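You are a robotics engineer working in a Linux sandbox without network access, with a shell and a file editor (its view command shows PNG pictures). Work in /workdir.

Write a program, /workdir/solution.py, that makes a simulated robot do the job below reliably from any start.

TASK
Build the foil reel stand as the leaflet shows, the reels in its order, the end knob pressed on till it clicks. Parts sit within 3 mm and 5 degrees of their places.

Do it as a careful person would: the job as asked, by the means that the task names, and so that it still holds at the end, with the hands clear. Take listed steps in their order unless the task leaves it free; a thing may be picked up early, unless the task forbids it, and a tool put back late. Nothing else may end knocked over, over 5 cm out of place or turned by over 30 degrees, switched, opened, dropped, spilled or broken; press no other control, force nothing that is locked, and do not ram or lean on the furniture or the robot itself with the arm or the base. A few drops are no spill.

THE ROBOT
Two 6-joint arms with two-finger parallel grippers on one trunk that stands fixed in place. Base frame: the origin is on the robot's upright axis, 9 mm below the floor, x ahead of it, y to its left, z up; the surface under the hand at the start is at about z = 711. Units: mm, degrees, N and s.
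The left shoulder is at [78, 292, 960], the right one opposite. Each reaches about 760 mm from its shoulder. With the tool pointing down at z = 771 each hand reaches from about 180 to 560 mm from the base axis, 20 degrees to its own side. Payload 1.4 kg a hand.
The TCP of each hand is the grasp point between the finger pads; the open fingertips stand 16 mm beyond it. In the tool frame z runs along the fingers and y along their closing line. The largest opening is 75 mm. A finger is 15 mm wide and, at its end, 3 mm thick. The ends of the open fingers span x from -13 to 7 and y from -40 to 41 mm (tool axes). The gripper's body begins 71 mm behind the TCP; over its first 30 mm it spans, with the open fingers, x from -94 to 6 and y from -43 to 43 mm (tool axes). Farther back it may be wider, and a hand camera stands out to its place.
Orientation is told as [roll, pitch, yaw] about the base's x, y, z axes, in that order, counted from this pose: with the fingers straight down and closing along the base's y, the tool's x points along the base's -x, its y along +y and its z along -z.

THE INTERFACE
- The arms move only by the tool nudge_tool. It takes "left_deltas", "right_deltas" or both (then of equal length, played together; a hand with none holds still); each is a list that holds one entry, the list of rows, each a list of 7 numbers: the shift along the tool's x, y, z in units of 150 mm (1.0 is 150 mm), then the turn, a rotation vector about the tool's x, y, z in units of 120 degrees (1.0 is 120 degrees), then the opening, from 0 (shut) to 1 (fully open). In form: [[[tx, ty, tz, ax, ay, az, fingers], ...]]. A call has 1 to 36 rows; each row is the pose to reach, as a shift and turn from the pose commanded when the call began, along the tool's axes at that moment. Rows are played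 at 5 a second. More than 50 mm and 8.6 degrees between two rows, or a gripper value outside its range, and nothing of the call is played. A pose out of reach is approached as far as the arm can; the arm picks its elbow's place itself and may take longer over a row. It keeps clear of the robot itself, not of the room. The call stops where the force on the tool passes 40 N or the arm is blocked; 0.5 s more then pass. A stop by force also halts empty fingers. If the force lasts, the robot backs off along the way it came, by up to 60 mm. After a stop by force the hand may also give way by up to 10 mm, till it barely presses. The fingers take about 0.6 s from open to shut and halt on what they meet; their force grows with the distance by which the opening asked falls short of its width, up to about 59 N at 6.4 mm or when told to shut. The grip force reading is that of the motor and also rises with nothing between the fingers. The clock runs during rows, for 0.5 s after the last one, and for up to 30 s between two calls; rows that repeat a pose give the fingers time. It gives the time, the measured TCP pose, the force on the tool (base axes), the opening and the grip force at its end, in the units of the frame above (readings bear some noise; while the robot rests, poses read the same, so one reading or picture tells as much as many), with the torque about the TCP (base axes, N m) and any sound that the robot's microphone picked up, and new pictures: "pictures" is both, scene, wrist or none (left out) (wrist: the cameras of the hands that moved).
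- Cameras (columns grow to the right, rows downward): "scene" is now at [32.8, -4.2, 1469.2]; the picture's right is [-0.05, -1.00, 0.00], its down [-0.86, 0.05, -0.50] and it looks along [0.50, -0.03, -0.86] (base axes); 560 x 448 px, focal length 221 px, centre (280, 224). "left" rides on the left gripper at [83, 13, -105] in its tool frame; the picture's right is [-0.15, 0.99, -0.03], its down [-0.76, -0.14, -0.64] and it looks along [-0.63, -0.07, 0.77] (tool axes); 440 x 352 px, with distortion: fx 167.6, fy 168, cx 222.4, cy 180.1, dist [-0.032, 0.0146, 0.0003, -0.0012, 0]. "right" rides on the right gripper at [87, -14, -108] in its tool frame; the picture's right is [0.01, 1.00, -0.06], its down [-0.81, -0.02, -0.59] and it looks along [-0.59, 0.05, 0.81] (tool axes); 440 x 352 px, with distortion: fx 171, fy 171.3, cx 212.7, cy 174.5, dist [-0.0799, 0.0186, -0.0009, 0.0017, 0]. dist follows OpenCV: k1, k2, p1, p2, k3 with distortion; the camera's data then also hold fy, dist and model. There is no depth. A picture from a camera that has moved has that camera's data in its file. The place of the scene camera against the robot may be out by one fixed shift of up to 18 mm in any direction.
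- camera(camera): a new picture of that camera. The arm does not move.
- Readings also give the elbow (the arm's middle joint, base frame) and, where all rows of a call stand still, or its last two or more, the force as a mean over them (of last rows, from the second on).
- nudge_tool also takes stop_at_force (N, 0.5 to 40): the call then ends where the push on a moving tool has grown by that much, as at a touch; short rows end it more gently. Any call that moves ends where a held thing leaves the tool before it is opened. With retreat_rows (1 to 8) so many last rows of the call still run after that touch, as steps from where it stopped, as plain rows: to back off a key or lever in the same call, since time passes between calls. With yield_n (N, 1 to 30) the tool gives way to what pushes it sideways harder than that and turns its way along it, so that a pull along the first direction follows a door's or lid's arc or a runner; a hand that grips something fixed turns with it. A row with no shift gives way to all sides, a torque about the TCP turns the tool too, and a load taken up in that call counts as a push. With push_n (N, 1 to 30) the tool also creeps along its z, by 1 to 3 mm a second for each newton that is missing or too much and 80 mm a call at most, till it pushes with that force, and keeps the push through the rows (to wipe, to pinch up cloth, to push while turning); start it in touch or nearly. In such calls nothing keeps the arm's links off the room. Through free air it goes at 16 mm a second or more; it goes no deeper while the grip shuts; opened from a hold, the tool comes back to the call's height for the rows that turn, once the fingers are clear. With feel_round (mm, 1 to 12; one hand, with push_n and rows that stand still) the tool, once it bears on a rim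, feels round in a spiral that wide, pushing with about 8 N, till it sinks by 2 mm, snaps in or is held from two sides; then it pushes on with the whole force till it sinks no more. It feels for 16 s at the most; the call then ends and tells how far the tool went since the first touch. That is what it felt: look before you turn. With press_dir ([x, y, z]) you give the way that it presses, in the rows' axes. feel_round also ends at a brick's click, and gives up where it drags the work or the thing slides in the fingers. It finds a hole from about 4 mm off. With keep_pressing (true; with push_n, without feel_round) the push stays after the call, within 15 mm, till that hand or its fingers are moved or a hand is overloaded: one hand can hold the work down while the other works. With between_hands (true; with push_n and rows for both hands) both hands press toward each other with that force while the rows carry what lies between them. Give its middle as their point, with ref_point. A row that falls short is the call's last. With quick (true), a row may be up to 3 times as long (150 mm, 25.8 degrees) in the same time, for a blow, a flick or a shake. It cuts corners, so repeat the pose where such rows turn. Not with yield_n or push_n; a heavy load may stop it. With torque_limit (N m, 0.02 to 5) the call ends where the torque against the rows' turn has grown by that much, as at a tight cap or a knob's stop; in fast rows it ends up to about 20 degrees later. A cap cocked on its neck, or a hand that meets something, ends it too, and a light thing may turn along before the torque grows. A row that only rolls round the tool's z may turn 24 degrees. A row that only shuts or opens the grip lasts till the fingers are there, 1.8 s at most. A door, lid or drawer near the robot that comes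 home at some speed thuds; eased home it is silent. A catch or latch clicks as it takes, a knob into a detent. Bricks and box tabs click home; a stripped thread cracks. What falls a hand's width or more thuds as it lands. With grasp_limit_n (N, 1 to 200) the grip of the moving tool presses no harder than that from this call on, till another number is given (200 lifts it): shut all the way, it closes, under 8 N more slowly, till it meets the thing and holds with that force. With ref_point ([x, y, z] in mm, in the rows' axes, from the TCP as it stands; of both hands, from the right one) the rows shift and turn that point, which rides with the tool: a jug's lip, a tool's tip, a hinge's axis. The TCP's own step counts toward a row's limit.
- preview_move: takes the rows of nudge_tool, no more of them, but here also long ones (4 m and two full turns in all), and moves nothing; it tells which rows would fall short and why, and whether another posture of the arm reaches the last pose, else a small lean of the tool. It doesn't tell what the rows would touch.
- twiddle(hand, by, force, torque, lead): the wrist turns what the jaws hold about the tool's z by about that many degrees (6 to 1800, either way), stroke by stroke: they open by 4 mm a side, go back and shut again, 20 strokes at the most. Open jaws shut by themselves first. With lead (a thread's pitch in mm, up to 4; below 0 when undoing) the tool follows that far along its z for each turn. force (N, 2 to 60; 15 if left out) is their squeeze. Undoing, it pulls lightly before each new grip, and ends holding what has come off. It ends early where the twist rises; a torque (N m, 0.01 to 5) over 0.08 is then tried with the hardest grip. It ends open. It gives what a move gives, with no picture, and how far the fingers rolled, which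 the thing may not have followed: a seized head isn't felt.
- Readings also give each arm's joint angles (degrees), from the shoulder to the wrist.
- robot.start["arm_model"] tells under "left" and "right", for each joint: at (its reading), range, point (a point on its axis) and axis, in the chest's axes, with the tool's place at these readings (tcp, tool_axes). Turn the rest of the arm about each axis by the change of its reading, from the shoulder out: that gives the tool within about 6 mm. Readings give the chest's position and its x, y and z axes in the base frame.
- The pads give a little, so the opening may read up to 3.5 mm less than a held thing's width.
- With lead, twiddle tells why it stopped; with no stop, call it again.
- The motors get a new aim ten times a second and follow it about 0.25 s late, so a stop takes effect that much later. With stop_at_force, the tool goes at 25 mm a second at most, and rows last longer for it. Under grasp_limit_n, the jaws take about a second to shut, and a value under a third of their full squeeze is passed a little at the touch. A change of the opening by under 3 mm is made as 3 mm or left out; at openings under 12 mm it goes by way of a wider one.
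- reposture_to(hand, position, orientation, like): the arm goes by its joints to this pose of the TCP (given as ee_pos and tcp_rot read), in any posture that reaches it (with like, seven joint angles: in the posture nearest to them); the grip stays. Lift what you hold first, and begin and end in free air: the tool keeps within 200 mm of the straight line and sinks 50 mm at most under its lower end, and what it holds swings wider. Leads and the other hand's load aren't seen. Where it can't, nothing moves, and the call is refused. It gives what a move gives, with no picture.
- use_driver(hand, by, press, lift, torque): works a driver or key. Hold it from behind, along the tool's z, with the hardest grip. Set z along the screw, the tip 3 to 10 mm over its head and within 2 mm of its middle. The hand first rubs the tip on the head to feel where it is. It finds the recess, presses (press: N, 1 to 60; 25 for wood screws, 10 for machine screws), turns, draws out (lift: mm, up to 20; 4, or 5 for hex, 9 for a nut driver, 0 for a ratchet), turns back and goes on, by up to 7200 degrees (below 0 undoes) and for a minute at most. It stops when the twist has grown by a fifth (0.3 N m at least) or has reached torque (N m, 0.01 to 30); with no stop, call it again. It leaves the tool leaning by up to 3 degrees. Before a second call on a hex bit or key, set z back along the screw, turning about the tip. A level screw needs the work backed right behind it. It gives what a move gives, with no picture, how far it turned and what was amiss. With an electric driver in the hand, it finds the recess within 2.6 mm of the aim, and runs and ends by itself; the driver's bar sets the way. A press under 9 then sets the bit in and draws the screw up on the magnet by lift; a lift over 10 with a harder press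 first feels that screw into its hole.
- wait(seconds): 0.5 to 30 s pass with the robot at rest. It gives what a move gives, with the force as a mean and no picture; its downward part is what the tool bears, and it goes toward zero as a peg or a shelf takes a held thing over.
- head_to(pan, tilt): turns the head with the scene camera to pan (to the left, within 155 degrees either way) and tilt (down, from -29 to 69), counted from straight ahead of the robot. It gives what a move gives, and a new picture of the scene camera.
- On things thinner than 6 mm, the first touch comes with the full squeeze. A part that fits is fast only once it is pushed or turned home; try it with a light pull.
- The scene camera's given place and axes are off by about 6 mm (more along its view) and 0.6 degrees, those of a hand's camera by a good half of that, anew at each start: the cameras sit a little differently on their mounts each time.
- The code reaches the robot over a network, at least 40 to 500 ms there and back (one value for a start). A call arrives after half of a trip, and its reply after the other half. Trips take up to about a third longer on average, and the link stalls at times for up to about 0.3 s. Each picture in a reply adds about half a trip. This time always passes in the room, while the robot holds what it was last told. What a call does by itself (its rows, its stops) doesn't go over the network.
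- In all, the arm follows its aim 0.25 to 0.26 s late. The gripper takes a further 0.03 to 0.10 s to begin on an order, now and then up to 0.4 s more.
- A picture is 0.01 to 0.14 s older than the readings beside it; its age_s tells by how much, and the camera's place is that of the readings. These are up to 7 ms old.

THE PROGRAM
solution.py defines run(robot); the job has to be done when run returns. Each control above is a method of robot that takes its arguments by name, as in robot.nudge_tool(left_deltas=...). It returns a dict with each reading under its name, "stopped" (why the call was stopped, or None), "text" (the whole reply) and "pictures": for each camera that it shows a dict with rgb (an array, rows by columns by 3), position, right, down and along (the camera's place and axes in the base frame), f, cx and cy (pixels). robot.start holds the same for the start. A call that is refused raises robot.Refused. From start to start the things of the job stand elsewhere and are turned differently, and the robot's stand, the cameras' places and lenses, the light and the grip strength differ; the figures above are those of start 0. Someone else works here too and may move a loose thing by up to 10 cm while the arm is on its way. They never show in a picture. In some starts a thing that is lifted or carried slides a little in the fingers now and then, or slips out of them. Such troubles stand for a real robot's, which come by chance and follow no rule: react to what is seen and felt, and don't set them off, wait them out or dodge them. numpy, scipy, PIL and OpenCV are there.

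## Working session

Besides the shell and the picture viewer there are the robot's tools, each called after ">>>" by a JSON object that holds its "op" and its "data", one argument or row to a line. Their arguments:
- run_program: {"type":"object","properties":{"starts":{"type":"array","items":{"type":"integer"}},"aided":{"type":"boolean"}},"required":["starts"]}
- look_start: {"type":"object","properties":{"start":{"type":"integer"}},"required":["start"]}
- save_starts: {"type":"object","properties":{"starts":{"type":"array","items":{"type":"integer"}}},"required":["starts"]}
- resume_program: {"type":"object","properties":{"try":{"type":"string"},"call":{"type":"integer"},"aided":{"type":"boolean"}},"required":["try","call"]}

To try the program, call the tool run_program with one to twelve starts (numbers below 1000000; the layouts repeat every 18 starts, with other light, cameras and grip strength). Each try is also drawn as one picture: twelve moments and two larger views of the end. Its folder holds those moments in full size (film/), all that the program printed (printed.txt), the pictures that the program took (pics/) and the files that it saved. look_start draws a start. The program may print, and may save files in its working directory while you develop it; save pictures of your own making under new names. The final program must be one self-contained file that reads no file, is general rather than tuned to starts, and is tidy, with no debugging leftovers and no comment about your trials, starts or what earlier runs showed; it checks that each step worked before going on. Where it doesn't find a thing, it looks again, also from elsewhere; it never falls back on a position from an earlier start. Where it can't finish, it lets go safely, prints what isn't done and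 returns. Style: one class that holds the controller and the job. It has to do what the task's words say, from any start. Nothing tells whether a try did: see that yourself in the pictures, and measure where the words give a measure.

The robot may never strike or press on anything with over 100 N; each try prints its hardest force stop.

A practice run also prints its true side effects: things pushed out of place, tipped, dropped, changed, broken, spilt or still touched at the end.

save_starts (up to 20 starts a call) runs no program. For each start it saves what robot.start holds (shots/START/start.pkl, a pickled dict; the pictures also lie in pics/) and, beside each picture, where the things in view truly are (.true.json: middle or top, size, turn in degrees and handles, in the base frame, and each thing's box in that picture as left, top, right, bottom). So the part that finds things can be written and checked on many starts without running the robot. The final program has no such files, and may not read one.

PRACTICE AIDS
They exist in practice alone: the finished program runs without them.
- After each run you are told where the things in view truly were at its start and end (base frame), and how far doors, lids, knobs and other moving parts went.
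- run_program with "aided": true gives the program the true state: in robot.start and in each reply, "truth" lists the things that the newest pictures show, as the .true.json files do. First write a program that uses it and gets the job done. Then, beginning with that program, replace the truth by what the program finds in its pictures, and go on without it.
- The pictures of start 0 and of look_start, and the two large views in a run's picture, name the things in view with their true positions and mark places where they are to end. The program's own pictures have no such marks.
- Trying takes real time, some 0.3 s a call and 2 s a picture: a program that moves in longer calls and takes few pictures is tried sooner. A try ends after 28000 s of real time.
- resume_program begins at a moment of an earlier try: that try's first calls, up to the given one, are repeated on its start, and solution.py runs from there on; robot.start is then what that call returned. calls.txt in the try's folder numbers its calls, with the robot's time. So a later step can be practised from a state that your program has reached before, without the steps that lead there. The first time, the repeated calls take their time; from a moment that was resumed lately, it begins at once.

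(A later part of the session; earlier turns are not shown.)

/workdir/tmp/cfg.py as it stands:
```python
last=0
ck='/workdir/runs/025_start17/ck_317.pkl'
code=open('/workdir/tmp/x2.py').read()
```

View /workdir/runs/031_start17/film.png

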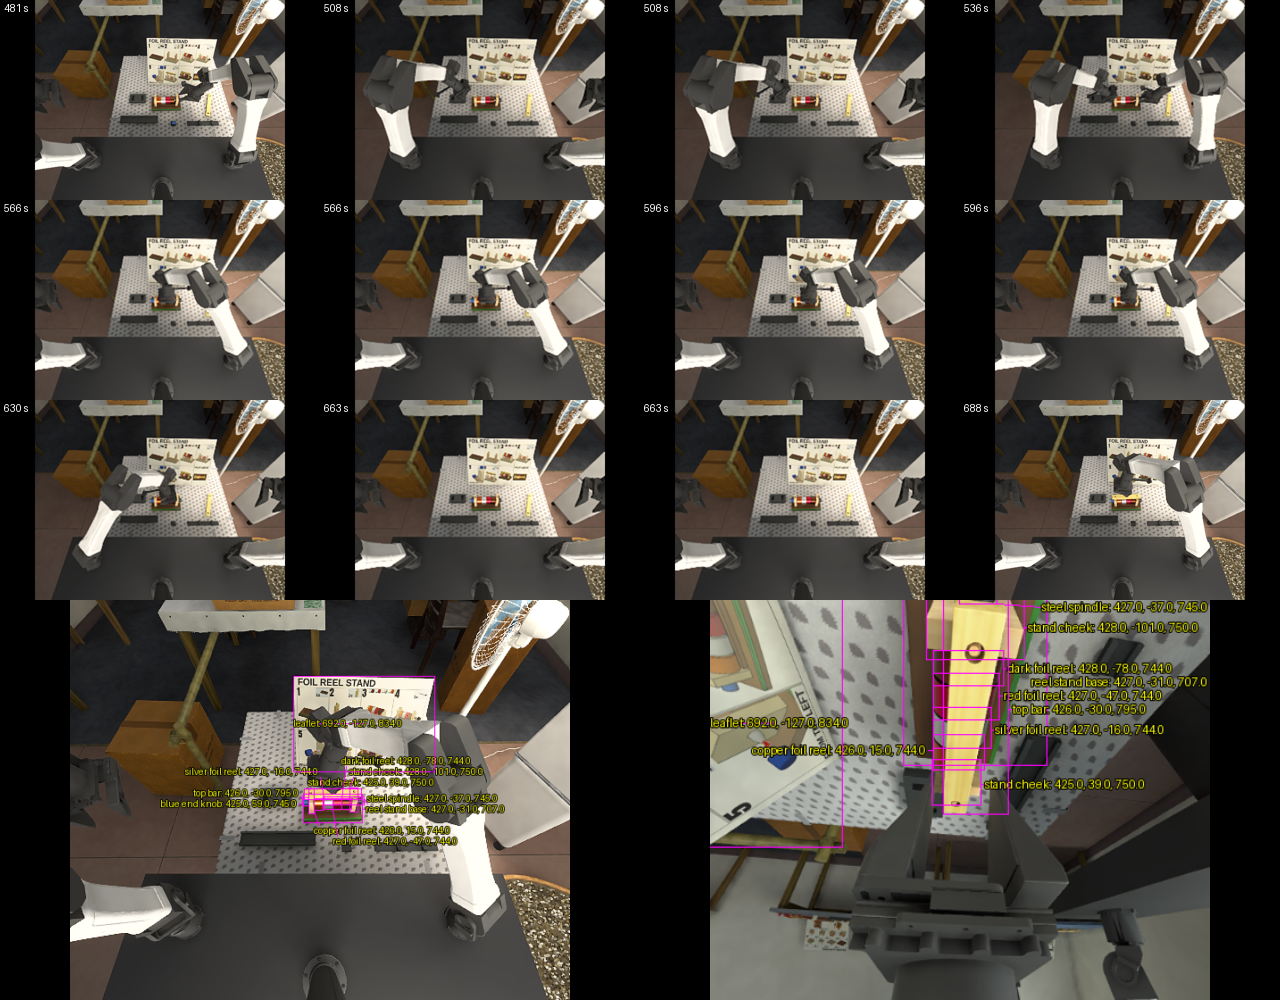

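```bash
cd /workdir && wc -l src/*.py tmp/dev.py tmp/dry.py && cat build.py go.sh tmp/dev.py
```

```text
   73 src/cam.py
  182 src/dots.py
  157 src/find.py
  118 src/fit.py
  610 src/job.py
  120 src/kin.py
  159 src/parts.py
  241 src/plan.py
   67 tmp/dev.py
   47 tmp/dry.py
 1774 total
import sys,os
s=''.join(open(f'/workdir/src/{f}.py').read() for f in 'kin cam dots parts fit find leaf plan job'.split() if os.path.exists(f'/workdir/src/{f}.py'))
for f in sys.argv[1:]: s+='\n\n'+(open(f).read() if f.endswith('.py') else f)
open('/workdir/solution.py','w').write(s); compile(s,'solution.py','exec'); print(s.count('\n'),'lines')
#!/bin/bash
# go.sh LAST [run call [codefile]]
cd /workdir; echo "last=$1" > tmp/cfg.py; [ -n "$2" ] && echo "ck='$(ls -d /workdir/runs/$2*|tail -1)/ck_$3.pkl'" >> tmp/cfg.py; [ -n "$4" ] && echo "code=open('/workdir/$4').read()" >> tmp/cfg.py; python3 build.py tmp/dev.py; python3 -m pyflakes solution.py 2>/dev/null | head
import pickle, os, sys, traceback, functools, time as _time
np.set_printoptions(precision=1,suppress=True,linewidth=200)
REC=[]; LOG=open('log.txt','w'); DEPTH=[0]
def log(*a): print(' '*DEPTH[0],*a,file=LOG,flush=True)
class Count:
    def __init__(s,r,n): s.r=r; s.n=n; s.start=r.start; s.Refused=r.Refused
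    def __getattr__(s,k):
        def f(**o):
            s.n+=1; r=getattr(s.r,k)(**o)
            odd=[l for l in r['text'].split('\n') if l and not l.startswith(('time','stops so far','stopped in','taken','left_','right_','left joints','right joints','chest','head','pics','pict'))]
            if odd or r.get('stopped'): log('!!',s.n,k,r.get('stopped'),odd)
            return r
        return f
def overlay(v,items,sc=2):
    im=cv2.resize(np.clip(v.rgb,0,255).astype(np.uint8),None,fx=sc,fy=sc,interpolation=cv2.INTER_CUBIC); eye=v.pose[:3,3]
    for it in items:
        P,_=edge_points(it,eye,max(1,2*norm(it.pose[:3,3]-eye)/v.focal[0])); d,_,_=cast(items+v.hands,eye,unit(P-eye))
        p=project(v,P[d>norm(P-eye,axis=1)-2]); p=p[in_picture(v,p)]
        for x,y in ((p+.5)*sc).astype(int): im[y,x]=(0,255,255)
    return im[::-1,::-1,::-1] if v.state else im[...,::-1]
_ro=read_order
def read_order(*a):
    r=_ro(*a); log('order',r); return r
class Dev(Builder):
    def checkpoint(s,name,**more):
        d={k:v for k,v in vars(s).items() if k not in('robot','reply')}; d['calls']=s.robot.n; d.update(more)
        pickle.dump(d,open(f'ck_{s.robot.n}.pkl','wb')); log('== CK',s.robot.n,name,'t',s.reply['time'] if hasattr(s,'reply') else '')
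    def look(s,arm):
        v=super().look(arm); v.n=s.robot.n
        if not v.match or norm(v.surprise[:3])>2.5: log(v.n,'look',arm.hand,len(v.spots),v.match and v.surprise)
        return v
    def refit(s,items,views,*d,**k):
        f=super().refit(items,views,*d,**k)
        log(s.robot.n,'fit',items[0].kind,f and '%.2f/%d %s'%(f.share,f.count,change_to(pose(),pose()) + np.kron(np.eye(2),(k.get('axes') if k.get('axes') is not None else items[0].pose)[:3,:3].T)@f.change))
        for v in views:
            if hasattr(v,'n'): pickle.dump((SimpleNamespace(**{k:(x.astype(np.uint8) if k=='rgb' else x) for k,x in vars(v).items() if k not in('even','opponent','likeness')}),s.things),open(f'v{v.n}.pkl','wb'))
        return f
    def settle(s,arm,goal,*a,**k):
        n=s.robot.n; e0=change_to(tool_of(arm),goal); r=super().settle(arm,goal,*a,**k); log(s.robot.n,'settle',e0,s.robot.n-n,'->%.1f'%r); return r
    def slide(s,arm,tools,*a,**k):
        r=super().slide(arm,tools,*a,**k); e=change_to(tools[-1],tool_of(arm))
        if norm(e)>3: log(s.robot.n,'slide',np.kron(np.eye(2),s.stand[0].pose[:3,:3].T)@e)
        return r
    def fingers(s,arm,o,*a,**k):
        t=tool_of(arm); r=super().fingers(arm,o,*a,**k); log(s.robot.n,'fingers',arm.hand,o,arm.gap,s.reply[arm.hand+'_gripper_force'],change_to(t,tool_of(arm))[:3]); return r
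    def offset(s,item,f):
        r=super().offset(item,f); log(s.robot.n,'offset',item.kind,r); return r
    def read(s,r):
        super().read(r); REC.append({h:(np.array(a.aim),a.q,a.sure,r[h+'_force'],r[h+'_ft_torque'],a.held and a.held.kind) for h,a in s.arms.items()}|{'n':s.robot.n})
    def do_step(s,k):
        s.checkpoint(s.steps[k][0],k=k); return super().do_step(k)
def run(robot):
    cfg={'ck':None,'last':99,'code':None}; exec(open('/workdir/tmp/cfg.py').read(),cfg)
    try:
        if cfg['ck']:
            b=Dev.__new__(Dev); vars(b).update(pickle.load(open(cfg['ck'],'rb'))); b.robot=Count(robot,b.calls); b.reply=robot.start; first=b.k
            for t in b.things.values(): t.shape=shape_of(t.kind)
            b.steps=seats([b.steps[k][0] for k in (3,6,5,4)],b.scale)
        else:
            b=Dev(Count(robot,0)); b.prepare(); first=0; log([n for n,_ in b.steps[3:7]],round(b.scale,3))
        if cfg['code']: exec(cfg['code'],dict(globals(),b=b))
        for k in range(first,min(len(b.steps),cfg['last']+1)): b.do_step(k)
        b.checkpoint('end',k=cfg['last']+1)
        if cfg['last']==99: b.finish()
    except Exception:
        log('EXC',[(f.name,f.lineno) for f in traceback.extract_tb(sys.exc_info()[2])][-4:],repr(sys.exc_info()[1])); print('failed')
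    pickle.dump(REC,open('rec.pkl','wb'))
```

```bash
cd /workdir && sed -n 1,420p src/job.py
```

```text
# The joints are springs with friction. A joint trails its aim by LAG degrees, and by LAG_PER_LOAD more for each N m that it bears;
# it hangs DROOP beyond it. Its gear twists by the share GIVE of that, and the first one has PLAY.
# A short pulse of KICK times the lag just breaks it loose.
TABLE = 711.0
STIFFNESS = np.radians([80.0, 80, 80, 10, 10, 10])
LAG = np.array([0.65, 0.69, 0.63, 1.25, 1.12, 0.95])
LAG_PER_LOAD = np.array([0.13, 0.13, 0.11, 0.35, 0.35, 0.35])
DROOP = np.array([0, 0.3, 0.12, 0.08, 0, 0])
GIVE = np.array([0.05, 0.05, 0.03, 0.075, 0.085, 0.075])
PLAY = 0.16
KICK = np.array([1.5, 1.6, 1.55, 1.3, 1.4, 1.25])
PULSE_GAIN, LONGEST_PULSE = 0.5, 0.5
SUBSETS = np.array([row for row in product((0, 1), repeat=6) if 0 < sum(row) <= 4])
PARK = (250, 450, 1000, 0, -10, 20)
HOME = (330, 200, 980, 0, -10, 0)
LIFTS = (0, 50, 110, 180)
SURVEY = ((340, 330, 920, 0, 5, 25), (470, 290, 900, 20, 10, -100), (390, 220, 890, -20, -10, -60),
          (340, 150, 930, -15, -15, 15), (450, 70, 910, 0, -30, -15), (350, 50, 890, 10, 5, -115))


def posture(hand, values):
    """Joint angles for a place and orientation that are given for the left hand."""
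    x, y, z, roll, pitch, yaw = np.array(values) * SIDE[hand] ** np.array([0, 1, 0, 1, 0, 1])
    return joints_for(hand, pose((x, y, z), tool_axes(roll, pitch, yaw)))


def between(rows, marks, wanted):
    return np.stack([np.interp(wanted, marks, column) for column in np.transpose(rows)], 1)


def spread_out(corners, spacing=3.0):
    """Points along a path through joint space, from its start on, at most so many degrees apart."""
    length = np.r_[0, np.cumsum(norm(np.diff(corners, axis=0), axis=1) + 1e-6)]
    return between(corners, length, np.linspace(0, length[-1], int(length[-1] / spacing) + 2))


def strides(hand, path):
    """The length of each step of a path, as a share of the longest row."""
    steps = change_to(forward(hand, path[:-1]), forward(hand, path[1:]))
    return np.maximum(norm(steps[:, :3], axis=1) / 48, norm(steps[:, 3:], axis=1) / 8.3) + 1e-6


def headings(path):
    """For each step of a path, whether each joint is on its way up (1), down (-1) or at rest (0)."""
    steps = np.diff(path, axis=0)
    result = np.zeros(steps.shape)
    for joint, column in enumerate(steps.T):
        run = np.cumsum(np.r_[0, np.diff(np.sign(column)) != 0])
        total = np.bincount(run, column)[run]
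        result[:, joint] = np.sign(total) * (np.abs(total) > 0.25)
    return result


def aims_for(arm, q, heading):
    """The aims that hold the joints at q against their friction and the arm's burden; the first joint is kept out of its play."""
    points, axes, tool = chain(arm.hand, q)
    torque = (axes * np.cross(carry(tool, arm.burden_at)[..., None, :] - points, arm.burden)).sum(-1) / 1000
    heading = np.where(heading == 0, np.eye(6)[0] * np.copysign(0.6, arm.aim - arm.q), heading)
    return q - DROOP + heading * (arm.lag + LAG_PER_LOAD * np.abs(joint_load(arm.hand, q) + torque)) - torque / STIFFNESS * (1 + GIVE)


def straight(arm, tools):
    """Joint readings along straight lines from where the tool is through these poses."""
    route, start = [], tool_of(arm)
    for goal in tools:
        change = change_to(start, goal)
        route += list(readings_for(arm, moved(start, np.outer(np.linspace(0, 1, int(norm(change) / 8) + 2)[1:], change))))
        start = goal
    return route


class Trouble(Exception):
    """A step that did not go as planned."""


def cheapest(places, costs):
    if not np.isfinite(costs).any():
        raise Trouble('there is no free place within reach')
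    return places[costs.argmin()]


class Builder:
    """Controls both arms and builds the stand."""

    def __init__(self, robot):
        self.robot, self.things, self.marks, self.clicks, self.scale = robot, {}, None, 0, 0.98
        self.arms = {}
        for hand in SIDE:
            q = read_joints(hand, robot.start)
            self.arms[hand] = SimpleNamespace(
                hand=hand, q=q, aim=q, sure=False, burden=np.zeros(3), burden_at=np.zeros(3),
                lag=LAG, kick=KICK,
                opening=75.0, gap=75.0, held=None, eye=inverse(read_pose(hand, robot.start)) @ view_of(robot.start['pictures'][hand]).given,
                errors=ERROR_MEAN - TABLE * (np.arange(30) == 14), seen_at=q)

    # Moving
    def read(self, reply):
        self.reply = reply
        self.clicks += any(sound in reply['text'] for sound in ('click', 'snap'))
        for hand, arm in self.arms.items():
            q = read_joints(hand, reply)
            drive = arm.aim - q
            q[0] = q[0] - PLAY * np.sign(drive[0]) if abs(drive[0]) > 0.15 else np.clip(arm.q[0], q[0] - PLAY, q[0] + PLAY)
            arm.q, arm.gap = q - GIVE * drive, reply[hand + '_finger_gap']
            if arm.held:
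                arm.held.pose = tool_of(arm) @ arm.grip

    def play(self, aims, **options):
        """Plays rows of joint aims, by hand; tells whether they ran to their end."""
        aims = {hand: np.vstack([self.arms[hand].aim, np.clip(rows, LOW, HIGH)]) for hand, rows in aims.items()}
        marks = np.r_[0, np.cumsum(np.ceil(np.max([strides(hand, rows) for hand, rows in aims.items()], 0)))]
        for first in np.arange(0, marks[-1], 36):
            chunk = {hand: between(rows, marks, np.arange(first, min(first + 36, marks[-1]) + 1)) for hand, rows in aims.items()}
            for hand, rows in chunk.items():
                steps = inverse(forward(hand, rows[0])) @ forward(hand, rows[1:])
                fingers = np.full(len(steps), self.arms[hand].opening / 75)
                options[hand + '_deltas'] = [np.c_[steps[:, :3, 3] / 150, turn_of(steps) / 120, fingers].tolist()]
                self.arms[hand].aim = rows[-1]
            reply = self.robot.nudge_tool(**options)
            stopped = reply['stopped'] or 'as far as the arm can' in reply['text']
            for hand in SIDE if stopped else ():
                self.arms[hand].aim, self.arms[hand].sure = read_joints(hand, reply), False
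            self.read(reply)
            if stopped:
                return False
        return True

    def glide(self, routes, pace=0.85):
        """Follows routes of joint readings, by hand, aiming ahead by the joints' lag, which an empty hand's moves teach."""
        paths = {hand: spread_out([self.arms[hand].q, *route], 1.0) for hand, route in routes.items()}
        marks = {hand: np.r_[0, np.cumsum(strides(hand, path))] for hand, path in paths.items()}
        speeds = np.r_[0.6, np.ones(int(max(length[-1] for length in marks.values()) / pace)), 0.6, 0.25]
        paths = {hand: between(path, marks[hand] / marks[hand][-1], np.r_[0, np.cumsum(speeds)] / speeds.sum()) for hand, path in paths.items()}
        if not self.play({hand: aims_for(self.arms[hand], path[1:], headings(path)) for hand, path in paths.items()}):
            return False
        for hand, path in paths.items():
            arm = self.arms[hand]
            taught = headings(path)[-1] * (np.abs(path[-1] - path[-4]) > 0.5) * (arm.sure and not arm.held)
            arm.lag = np.clip(arm.lag + 0.1 * taught * np.clip(path[-1] - arm.q, -0.5, 0.5), 0.6 * LAG, 1.5 * LAG)
        return True

    def settle(self, arm, goal, point=(0, 0, 0), tolerance=(1, 1, 1, 1, 1, 1), axes=None, tries=8):
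        """Jogs single joints until the tool is at its goal, as measured at a point of the tool and along these axes."""
        least = np.inf
        for attempt in range(tries + 1):
            tool = tool_of(arm)
            weight = np.kron(np.eye(2), np.eye(3) if axes is None else axes[:3, :3].T) @ lever(tool[:3, :3] @ point) / np.array(tolerance)[:, None]
            error, slope = weight @ change_to(tool, goal), weight @ jacobian(arm.hand, arm.q)
            least = min(least, norm(error))
            if least < 1.2 or attempt == tries or norm(error) > least + 1.5:
                return norm(error)
            slopes, size = slope * SUBSETS[:, None], (slope ** 2).sum(0)
            steps = np.linalg.solve(slopes.transpose(0, 2, 1) @ slopes + np.diag(0.01 * size), (error @ slopes)[..., None])[..., 0]
            steps = np.sign(steps) * np.maximum(np.abs(steps), 0.08) * SUBSETS
            step = steps[(((error - steps @ slope.T) ** 2).sum(1) + (SUBSETS * 0.04 ** 2 + 0.01 * steps ** 2) @ size).argmin()]
            before, short, rest = arm.q, np.abs(step) < LONGEST_PULSE, 0.6 * np.eye(6)[0]
            rows = before + step * [np.zeros(6), np.where(short, 1 / PULSE_GAIN, 1), np.ones(6)]
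            if not self.play({arm.hand: aims_for(arm, rows, np.sign(step) * [rest, np.where(short, arm.kick, 1), np.where(short, rest, 1)])}):
                raise Trouble(f'the {arm.hand} arm was stopped')
            made = (arm.q - before) * np.sign(step)
            missing = np.where(made < 0.035, 0.1, np.clip(0.5 * (np.abs(step) - made), -0.12, 0.08))
            arm.kick = np.clip(arm.kick + missing * short * (step != 0), 0.7 * KICK, 1.3 * KICK)

    def reposture(self, arm, q):
        """Goes to a posture by an absolute order, after which the arm's aim is known for sure."""
        tool = forward(arm.hand, q)
        angles = Rotation.from_matrix(tool[:3, :3] @ DOWN).as_euler('xyz', degrees=True)
        reply = self.robot.reposture_to(hand=arm.hand, position=tool[:3, 3].tolist(), orientation=angles.tolist(), like=np.insert(q, 2, 0).tolist())
        arm.aim, arm.sure = q, True
        self.read(reply)

    def other(self, arm):
        return self.arms['left' if arm.hand == 'right' else 'right']

    def others(self, *items):
        return [item for item in self.things.values() if not any(item is own for own in items)]

    def room(self, arm, path):
        """How much room the arm has at each of these postures."""
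        balls, other = arm_balls(arm, path), self.other(arm)
        return np.minimum(clearance(balls, self.others(arm.held)), balls_apart(balls, arm_balls(other, other.q[None])[0]) - 15)

    def travel(self, arm, goal):
        """Takes an arm to a posture by the simplest route that keeps clear of everything."""
        def lifted(q, height):
            tool = forward(arm.hand, q)
            back = unit((tool[:3, 3] - chain(arm.hand, q)[0][0]) * [1, 1, 0]) * max(0, height - 100) / 2
            return np.clip(joints_for(arm.hand, pose(Z * height - back) @ tool), LOW + 4, HIGH - 4)

        if not arm.sure:
            self.reposture(arm, arm.q)
        best, route = -np.inf, None
        for via, up, down in sorted(product((0, 1), LIFTS, LIFTS), key=lambda choice: np.dot(choice, (250, 1, 1))):
            path = spread_out([arm.q, lifted(arm.q, up), *[posture(arm.hand, HOME)] * via, lifted(goal, down), goal], 2.0)
            room, count = self.room(arm, path), np.arange(len(path))
            spare = (room - np.minimum(25, np.minimum(room[0] + 1.5 * count, room[-1] + 1.5 * count[::-1]) - 2)).min()
            if spare > best and room[1:-1].min(initial=40) > min(5, room[0] - 1):
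                best, route = spare, path
            if best >= 0:
                break
        if route is None:
            raise Trouble(f'the {arm.hand} arm has no clear way')
        if not self.glide({arm.hand: route[1:]}, 0.6 if arm.held else 0.85):
            raise Trouble(f'the {arm.hand} arm was stopped on its way')

    def slide(self, arm, tools, pace=0.25):
        """Moves the tool along straight lines through these poses."""
        if not self.glide({arm.hand: straight(arm, tools)}, pace):
            raise Trouble(f'the {arm.hand} arm was stopped')

    def park(self, arm):
        if norm(arm.q - posture(arm.hand, PARK)) > 5:
            self.travel(arm, posture(arm.hand, PARK))

    def fingers(self, arm, opening, force=200):
        arm.opening = opening
        self.play({arm.hand: [aims_for(arm, arm.q, np.zeros(6))] * (7 if opening == 0 else 3)}, grasp_limit_n=force)

    # Seeing
    def hand_view(self, arm):
        """A new picture of a hand's camera, laid on the cloth's spots where they match."""
        view = view_of(self.robot.camera(camera=arm.hand)['pictures'][arm.hand])
        view.state, view.pose = SimpleNamespace(**vars(arm)), true_poses(arm, arm.errors)[1]
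        for searches in [(9, 30)] if self.things else [(70,), (8,)]:
            view.spots = find_spots(view, 380)
            matches = (match_spots(view, self.marks, search) for search in searches)
            view.match = next((match for match in matches if match and match.share > 0.6), None)
            if view.match is None:
                break
            view.pose = view.match.pose
        return view

    def look(self, arm):
        """Takes a hand's picture and learns from it how the arm truly stands."""
        view = self.hand_view(arm)
        kept = np.r_[np.ones(24), np.full(6, 0.8 * np.exp(-norm(arm.q - arm.seen_at) / 30))]
        outward = 0.3 * (stretch(arm.q) - stretch(arm.seen_at)) * np.cross(chain(arm.hand, arm.q)[1][1], Z)
        arm.errors, arm.seen_at = arm.errors * kept, arm.q
        arm.doubt = arm.doubt * np.outer(kept, kept) + np.diag((1 - kept ** 2) * ERROR_SPREAD ** 2)
        arm.doubt[12:15, 12:15] += np.outer(outward, outward)
        if view.match:
            _, camera, slope = true_poses(arm, arm.errors)
            surprise = change_to(camera, view.pose)
            spread = slope @ arm.doubt @ slope.T + 2 * inverse(view.match.firmness) + np.diag(VIEW_SPREAD ** 2)
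            gain = arm.doubt @ slope.T @ inverse(spread * max(1, surprise @ np.linalg.solve(spread, surprise) / 25))
            arm.errors, arm.doubt = arm.errors + gain @ surprise, arm.doubt - gain @ slope @ arm.doubt
            view.surprise = surprise
        tool, view.pose, _ = true_poses(arm, arm.errors)
        if arm.held:
            arm.held.pose = tool @ arm.grip
        view.hands = [hand_of(other) for other in self.arms.values()]
        balance(view)
        return view

    def overview(self):
        """A new picture of the scene camera."""
        view = view_of(self.robot.camera(camera='scene')['pictures']['scene'])
        view.pose, view.hands = self.scene.pose, [model(arm) for arm in self.arms.values() for model in (hand_of, limbs_of)]
        view.spots = find_spots(view, 900)
        balance(view)
        return view

    def survey(self):
        """Looks over the table with all cameras, maps the cloth's spots and measures both arms' errors."""
        self.glide({hand: [posture(hand, PARK)] for hand in SIDE})
        for hand, arm in self.arms.items():
            self.reposture(arm, posture(hand, PARK))
        scene = view_of(self.robot.head_to(pan=0, tilt=60)['pictures']['scene'])
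        scene.pose[2, 3] -= TABLE
        scene.spots = find_spots(scene, 900)
        self.marks = on_level(scene.pose, scene.spots)[:, :2]
        scene.match = SimpleNamespace(spots=np.arange(len(self.marks)), marks=np.arange(len(self.marks)))
        views = []
        for stops in zip(SURVEY, SURVEY[::-1]):
            self.glide({hand: [posture(hand, stop)] for hand, stop in zip(SIDE, stops)})
            views += [view for view in map(self.hand_view, self.arms.values()) if view.match]
        self.marks, found = survey_fit(scene, views, self.marks, TABLE)
        for hand, arm in self.arms.items():
            arm.errors, arm.doubt = found[hand]
        for view in views:
            view.state.errors = self.arms[view.state.hand].errors
            view.hands = [hand_of(view.state)]
        for view in [scene] + views:
            balance(view)
        self.scene, self.depth = scene, table_depth(self.marks)
        self.things['trunk'] = thing('trunk', pose(found['left'][0][12:15]))
        return [scene] + views

    def find_all(self, views):
        for kind in ('leaflet', 'base', 'cheek rack', 'bar', 'reel rack', 'knob', 'spindle rack'):
            found = find_group(views, kind, self.others(), (self.depth > -25) | (kind == 'leaflet'), self.scale)
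            if not found:
                raise Trouble(f'the {kind} was not found')
            self.things.update(found)
            self.scale = found['base'].scale if kind == 'base' else self.scale

    def refit(self, items, views, *deviations, axes=None):
        """Corrects the pose of some things by these views; tells whether they are there."""
        before = [item.pose for item in items]
        fit = fit_things(views, items, self.others(*items), spread_of(*deviations, axes=axes))
        if fit.share < 0.55 or fit.count < 8:
            for item, frame in zip(items, before):
                item.pose = frame
            return None
        return fit

    def refit_stand(self, views, along=3.0, across=3.0):
        """Corrects the stand's pose by its base and cheeks; gives its shift along its own axes."""
        before, rigid = self.stand[0].pose, self.stand[:3]
        if not self.refit(rigid, views, along, *across * np.array([1, 0.1, 0.03, 0.03, 0.5]), axes=before):
            raise Trouble('the stand is not where it was')
        for item in self.stand[3:]:
            item.pose = rigid[0].pose @ inverse(before) @ item.pose
        return (inverse(before) @ rigid[0].pose)[:3, 3]

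    def refit_held(self, arm, views):
        """Corrects how a part sits in the fingers."""
        fit = self.refit([arm.held], views, 1.5, 0.5, 1.0, 0.5, 1.5, 0.5, axes=tool_of(arm))
        arm.grip = inverse(tool_of(arm)) @ arm.held.pose
        return fit

    def observe(self, arms, target, sight):
        """Looks at a point, as nearly along a line of sight as one of these arms can."""
        options = [(cost, k, q) for k, arm in enumerate(arms) for cost, q in viewpoints(arm, target, unit(sight))]
        for _, k, q in sorted(options, key=lambda option: option[0]):
            if self.room(arms[k], q[None])[0] > 22:
                self.travel(arms[k], q)
                return [self.look(arms[k])]
        return []

    # Handling
    def choose_hold(self, item, frames):
        """The best arm to take a part and bring it to these frames, its grasp, and the part's likeness at both ends."""
        turns, holds, options = likenesses(item.kind)[0], grasps(item), []
        for arm in [self.arms[hand] for hand in HANDS.get(item.kind, SIDE)]:
            picks, places = pick_costs(arm, item, item.pose, self.others()), hold_costs(arm, item, frames, self.others())
            costs = picks.min(0) + places.min(0)
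            g = costs.argmin()
            options.append((costs[g], arm, holds.tools[g], holds.widths[g], turns[picks[:, g].argmin()], turns[places[:, g].argmin()]))
        cost, *hold = min(options, key=lambda option: option[0])
        if not np.isfinite(cost):
            raise Trouble(f'no arm can take the {item.kind} to its place')
        return hold

    def grasp(self, item, frames):
        """Takes hold of a part so that it can be brought to these frames; gives the arm that holds it."""
        handling = HANDLING[item.kind]
        arm, grasp, width, first, last = self.choose_hold(item, frames)
        if not self.other(arm).held:
            self.park(self.other(arm))
        arm.opening = width + SPARE_OPENING
        self.travel(arm, readings_for(arm, raised(item.pose @ first @ grasp, handling.hover)))
        if not self.refit([item], [self.look(arm)], 3, 3, 0.4, 0, 0, 2):
            raise Trouble(f'the {item.kind} is not where it was')
        tool = item.pose @ first @ grasp
        self.slide(arm, [raised(tool, handling.hover - 15), tool])
        self.settle(arm, tool, tolerance=(0.8, 0.8, 0.8, 1, 1, 1), tries=4)
        self.fingers(arm, 0, handling.force)
        if abs(arm.gap + 1 - width) > 4:
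            raise Trouble(f'the fingers missed the {item.kind}')
        arm.held, arm.grip = item, pinched(inverse(tool_of(arm)) @ item.pose @ first, inverse(grasp)) @ inverse(last)
        arm.burden, arm.burden_at = -Z * handling.weight, carry(arm.grip, item.shape[0].middle * self.scale)
        return arm

    def fetch(self, item, frames):
        arm = self.grasp(item, frames)
        self.slide(arm, [raised(tool_of(arm), HANDLING[item.kind].lift)])
        return arm

    def tools_for(self, arm, frames):
        """The tool poses at which the held part has these poses in the stand's frame."""
        return self.stand[0].pose @ frames @ inverse(arm.grip)

    def align(self, arm, frame, point, tolerance, tries=8):
        """Settles the held part at a pose in the stand's frame, as measured at a point of the part."""
        return self.settle(arm, self.tools_for(arm, frame), carry(arm.grip, point * self.scale), tolerance, self.stand[0].pose, tries)

    def offset(self, item, frame):
        """How far a part lies from a pose in the stand's frame."""
        return change_to(frame, inverse(self.stand[0].pose) @ item.pose)

    def release(self, arm):
        """Opens the fingers and draws the hand straight up."""
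        handling = HANDLING[arm.held.kind]
        arm.held, arm.burden = None, np.zeros(3)
        self.fingers(arm, min(75, arm.gap + SPARE_OPENING))
        self.slide(arm, [raised(tool_of(arm), handling.hover)])

    # The job
    def press_down(self, arm, frame, force):
        """Lowers the held part to a pose in the stand's frame, pressing with about this force if it gets there."""
        self.slide(arm, [self.tools_for(arm, frame)], 0.15)
        weight, arm.burden = arm.burden, arm.burden + force * Z
        self.play({arm.hand: [aims_for(arm, arm.q, np.eye(6)[1])] * 2})
        arm.burden = weight

    def add_to_stand(self, arm, frame):
        """Lets go of a part that is in its seat, and sees how it sits."""
        item = arm.held
        self.release(arm)
        item.pose = self.stand[0].pose @ frame
        views = [self.look(arm)]
        self.refit_stand(views)
        item.pose = self.stand[0].pose @ frame
        self.refit([item], views, 2, 0.5, 1, 0.5, 1, 1, axes=item.pose)
        self.stand.append(item)

    def bring(self, arm, frame):
        """Carries the held part to a pose in the stand's frame and takes a look at both."""
        self.travel(arm, readings_for(arm, self.tools_for(arm, frame)))
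        views = [self.look(arm)]
        self.refit_held(arm, views)
        self.refit_stand(views)
        return views

    def set_cheek(self, item, frames):
        """Dips one corner of the tenon into the pocket, draws it into the pocket's corner and rights the cheek."""
        def tilted(lean, share, ahead, height):
```

```bash
cd /workdir && sed -n 420,610p src/job.py
```

```text
        def tilted(lean, share, ahead, height):
            inward = np.array([-np.sign(mouth[0, 3]), lean, 0])
            corner = (inward * (CHEEK_A, TENON_B, 0) - Z * TENON) * self.scale
            tilt = turn(share * np.cross(Z, inward * (10, 6, 0)))
            return pose(inward * (0.7, 1, 0) * ahead + Z * height) @ mouth @ pose(corner, tilt) @ pose(-corner)

        arm, mouth = self.fetch(item, self.stand[0].pose @ frames), raised(frames[0], TENON * self.scale)
        for lean in 2 * sorted((1, -1), key=lambda lean: strain(arm, self.tools_for(arm, tilted(lean, 1, 0, 0)))):
            self.bring(arm, tilted(lean, 1, -5, 26))
            self.slide(arm, [self.tools_for(arm, tilted(lean, 1, -2.5, 4))], 0.2)
            self.align(arm, tilted(lean, 1, -2.5, 4), -Z * TENON, (0.7, 0.7, 1.2, 1, 1, 0.7), 4)
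            self.slide(arm, [self.tools_for(arm, tilted(lean, *stage)) for stage in ((1, -2.5, -2.5), (1, 6, -4), (0.5, 4, -10))], 0.06)
            if self.offset(item, tilted(lean, 0.5, 0, 0))[2] < -3.5:
                self.slide(arm, [self.tools_for(arm, tilted(lean, 0, 1, -14))], 0.1)
                self.press_down(arm, frames[0], 2)
                if self.offset(item, frames[0])[2] < 2:
                    return self.add_to_stand(arm, frames[0])
            self.slide(arm, [raised(tool_of(arm), 30)])
        raise Trouble('a cheek does not go into its pocket')

    def set_reel(self, item, frames):
        arm = self.fetch(item, self.stand[0].pose @ frames)
        self.travel(arm, readings_for(arm, self.tools_for(arm, frames[-1])))
        views = [self.look(arm)]
        self.refit_held(arm, views)
        self.refit_stand(views)
        entry = raised(frames[1], 2 * REEL_R * self.scale)
        self.slide(arm, [self.tools_for(arm, entry)])
        self.align(arm, entry, -Z * REEL_R, (0.6, 2, 2, 9, 0.7, 0.7))
        self.slide(arm, [self.tools_for(arm, frames[1])])
        self.align(arm, raised(frames[0], 2), 0 * Z, (0.5, 1, 1, 9, 1, 1))
        self.slide(arm, [self.tools_for(arm, raised(frames[0], -2))], 0.1)
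        self.add_to_stand(arm, frames[0])

    def thread(self, arm, frame):
        """Pushes the held spindle toward a pose in the stand's frame; tells whether it got there without shoving the stand."""
        bias = np.zeros(6)
        for _ in range(30):
            left = self.offset(arm.held, frame)[0]
            if left < 1.5:
                return True
            wanted = pose(X * max(0, left - 13)) @ frame
            self.slide(arm, [self.tools_for(arm, moved(wanted, bias))], 0.15)
            bias = bias * (1, 0.6, 0.6, 0, 0.6, 0.6) - 0.5 * self.offset(arm.held, wanted)
            if self.refit_stand([self.overview()], 6, 0.1)[0] < -5:
                break
        return False

    def set_spindle(self, item, frames):
        arm = self.fetch(item, self.stand[0].pose @ frames)
        self.travel(arm, readings_for(arm, self.tools_for(arm, frames[-1])))
        views = [self.look(arm)] + self.observe([self.other(arm)], carry(placed(item), -X * (SHAFT - 20)), self.stand[0].pose[:3, :3] @ (0.2, 1, -0.5))
        self.refit_stand(views)
        self.refit_held(arm, views)
        self.park(self.other(arm))
        tip = -X * SHAFT * self.scale
        for aside in (0 * Z, -2 * Z, 2 * Z, 2 * Y, -2 * Y):
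            out = min(self.offset(item, frames[0])[0] + 8, 5 - tip[0])
            frame = frames[0] @ pose(axes=turn(np.degrees(np.cross(tip, aside)) / (tip @ tip)))
            self.slide(arm, [self.tools_for(arm, pose(X * out) @ frame)], 0.15)
            self.align(arm, pose(X * out) @ frame, -X * SHAFT, (2, 0.7, 0.7, 9, 0.4, 0.4), 5)
            if self.thread(arm, frame):
                return self.add_to_stand(arm, frames[0])
        raise Trouble('the spindle does not go through')

    def squeeze(self, arm, backer):
        """Presses both hands toward each other along the stand, harder and harder; tells whether there was a click."""
        def press(forces):
            aims = {hand: [] for hand in SIDE}
            for force, (one, sign) in product(forces, ((arm, -1), (backer, 1))):
                one.burden = sign * force * self.stand[0].pose[:3, 0]
                aims[one.hand].append(aims_for(one, starts[one.hand], np.zeros(6)))
                one.burden = 0 * Z
            return self.play(aims)

        clicks, starts = self.clicks, {one.hand: one.q for one in (arm, backer)}
        for hardest in range(2, 35, 2):
            if not press([hardest - 1, hardest]):
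                return self.clicks > clicks
            if self.clicks > clicks:
                break
        press(np.linspace(hardest, 0, 10))
        return self.clicks > clicks

    def set_knob(self, item, frames):
        """One hand holds the spindle by its head while the other presses the knob on."""
        arm, spindle = self.fetch(item, self.stand[0].pose @ frames), self.things['spindle']
        self.travel(arm, readings_for(arm, self.tools_for(arm, frames[-1])))
        backer = self.grasp(spindle, spindle.pose[None])
        backer.burden, backer.burden_at = 0 * Z, backer.grip[:3, 3]
        self.bring(arm, frames[-1])
        self.slide(arm, [self.tools_for(arm, frames[1]), self.tools_for(arm, pose(X * 8) @ frames[1])])
        self.align(arm, pose(X * 8) @ frames[1], X * KNOB_HALF, (2, 0.7, 0.7, 9, 0.6, 0.6))
        self.slide(arm, [self.tools_for(arm, frames[0])], 0.1)
        clicked = self.squeeze(arm, backer)
        self.release(backer)
        if not clicked:
            self.slide(arm, [self.tools_for(arm, frames[1])])
            raise Trouble('the knob did not click')
        self.add_to_stand(arm, frames[0])

    def space_reels(self):
        """Slides each reel that the spindle has dragged along back to its place."""
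        reels = sorted(((self.things[name], frames[0]) for name, frames in self.steps if name in REELS), key=lambda reel: -reel[1][0, 3])
        for k, (item, frame) in enumerate(reels):
            item.pose = self.stand[0].pose @ pose(self.scale * np.array([CHEEK_A - POCKET_X + REEL_HALF * (7 - 2 * k), 0, TROUGH_Z]))
        for k, (item, frame) in enumerate(reels):
            frame = pose(self.scale * np.array([REEL_PITCH * (1.5 - k), 0, TROUGH_Z]))
            for _ in range(3):
                arm = self.grasp(item, self.stand[0].pose @ frame[None])
                arm.burden, start, bias = 0 * Z, tool_of(arm), 0
                self.refit_stand([self.look(arm)])
                way = -self.offset(item, frame)[0]
                for _ in range(6):
                    self.slide(arm, [pose(self.stand[0].pose[:3, 0] * (way + bias)) @ start], 0.06)
                    left = -self.offset(item, frame)[0]
                    if abs(left) < 0.6:
                        break
                    bias += left
                self.release(arm)
                views = [self.look(arm)]
                self.refit_stand(views)
                for other, _ in reels:
                    self.refit([other], views, 2, 0.3, 0.3, 0, 0.3, 0.3, axes=other.pose)
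                if abs(self.offset(item, frame)[0]) < 1.5:
                    break

    def set_bar(self, item, frames):
        arm = self.fetch(item, self.stand[0].pose @ frames)
        for _ in range(3):
            self.bring(arm, frames[-1])
            self.slide(arm, [self.tools_for(arm, frames[1])])
            self.align(arm, frames[1], 0 * Z, (0.5, 0.5, 1, 1, 0.5, 0.3))
            self.press_down(arm, frames[0], 3)
            if self.offset(item, frames[0])[2] < 2:
                return self.add_to_stand(arm, frames[0])
            self.slide(arm, [raised(tool_of(arm), 25)])
        raise Trouble('the top bar does not go onto the pegs')

    def shift(self, item, place):
        """Sets a thing down at another place on the table."""
        hover = raised(place, HANDLING[item.kind].hover)
        arm = self.fetch(item, np.array([place, hover]))
        self.travel(arm, readings_for(arm, raised(place, 30) @ inverse(arm.grip)))
        self.slide(arm, [raised(place, -4) @ inverse(arm.grip)], 0.15)
        self.release(arm)
        item.pose = place
        if not self.refit([item], [self.look(arm)], 4, 4, 0.3, 0, 0, 2.5):
            raise Trouble(f'the {item.kind} is not where it was put')

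    def set_base(self, base, _):
        """Brings the base, green edge to the robot, to where both arms can build on it; the top bar makes way."""
        bar = self.things['bar']
        cost, site = choose_site(self.arms, self.things, self.steps[1:-1], self.depth)
        free_cost, free_site = choose_site(self.arms, {name: item for name, item in self.things.items() if item is not bar}, self.steps[1:-1], self.depth)
        if free_cost + 2 < cost:
            site, reserved = free_site, [thing('base', free_site @ pose(X * x), self.scale) for x in (0, -170)]
            places, costs = free_places(bar, self.others() + reserved, self.depth, range(0, 180, 20))
            costs += move_costs(self.arms, bar, bar.pose, places, self.others()) + norm(places[:, :2, 3] - site[:2, 3], axis=1) / 500
            self.shift(bar, cheapest(places, costs))
        if site is None:
            raise Trouble('there is no place at which the arms can build the stand')
        if move_costs(self.arms, base, base.pose, site[None], self.others())[0] > 3 and not np.allclose(site, base.pose):
            places, costs = free_places(base, self.others(), self.depth, range(0, 360, 30))
            self.shift(base, cheapest(places, costs + sum(move_costs(self.arms, base, end, places, self.others()) for end in (base.pose, site))))
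        if not np.allclose(site, base.pose):
            self.shift(base, site)

    def read_leaflet(self):
        """The reels' order, read from close by."""
        leaflet, views = self.things['leaflet'], []
        sheet = placed(leaflet) @ SHEET
        for aside in (0, 0.5, -0.5):
            views += self.observe(list(self.arms.values()), carry(sheet, (50, 75, 0)), sheet[:3, :3] @ (aside, 0, -1))
            self.refit([leaflet], views, 3, 3, 1, 0.5, 0.5, 1)
            order, margin = read_order(views, leaflet, self.others(leaflet))
            if margin > 0.5:
                return order
        raise Trouble("the leaflet can't be read")

    def prepare(self):
        self.find_all(self.survey())
        self.stand = [self.things['base']]
        for arm in self.arms.values():
            self.park(arm)
        self.steps = seats(self.read_leaflet(), self.scale)

    def do_step(self, k):
        name, frames = self.steps[k]
        item = self.things[name]
        getattr(self, 'set_reel' if item.kind in REELS else 'set_' + item.kind)(item, frames)
```

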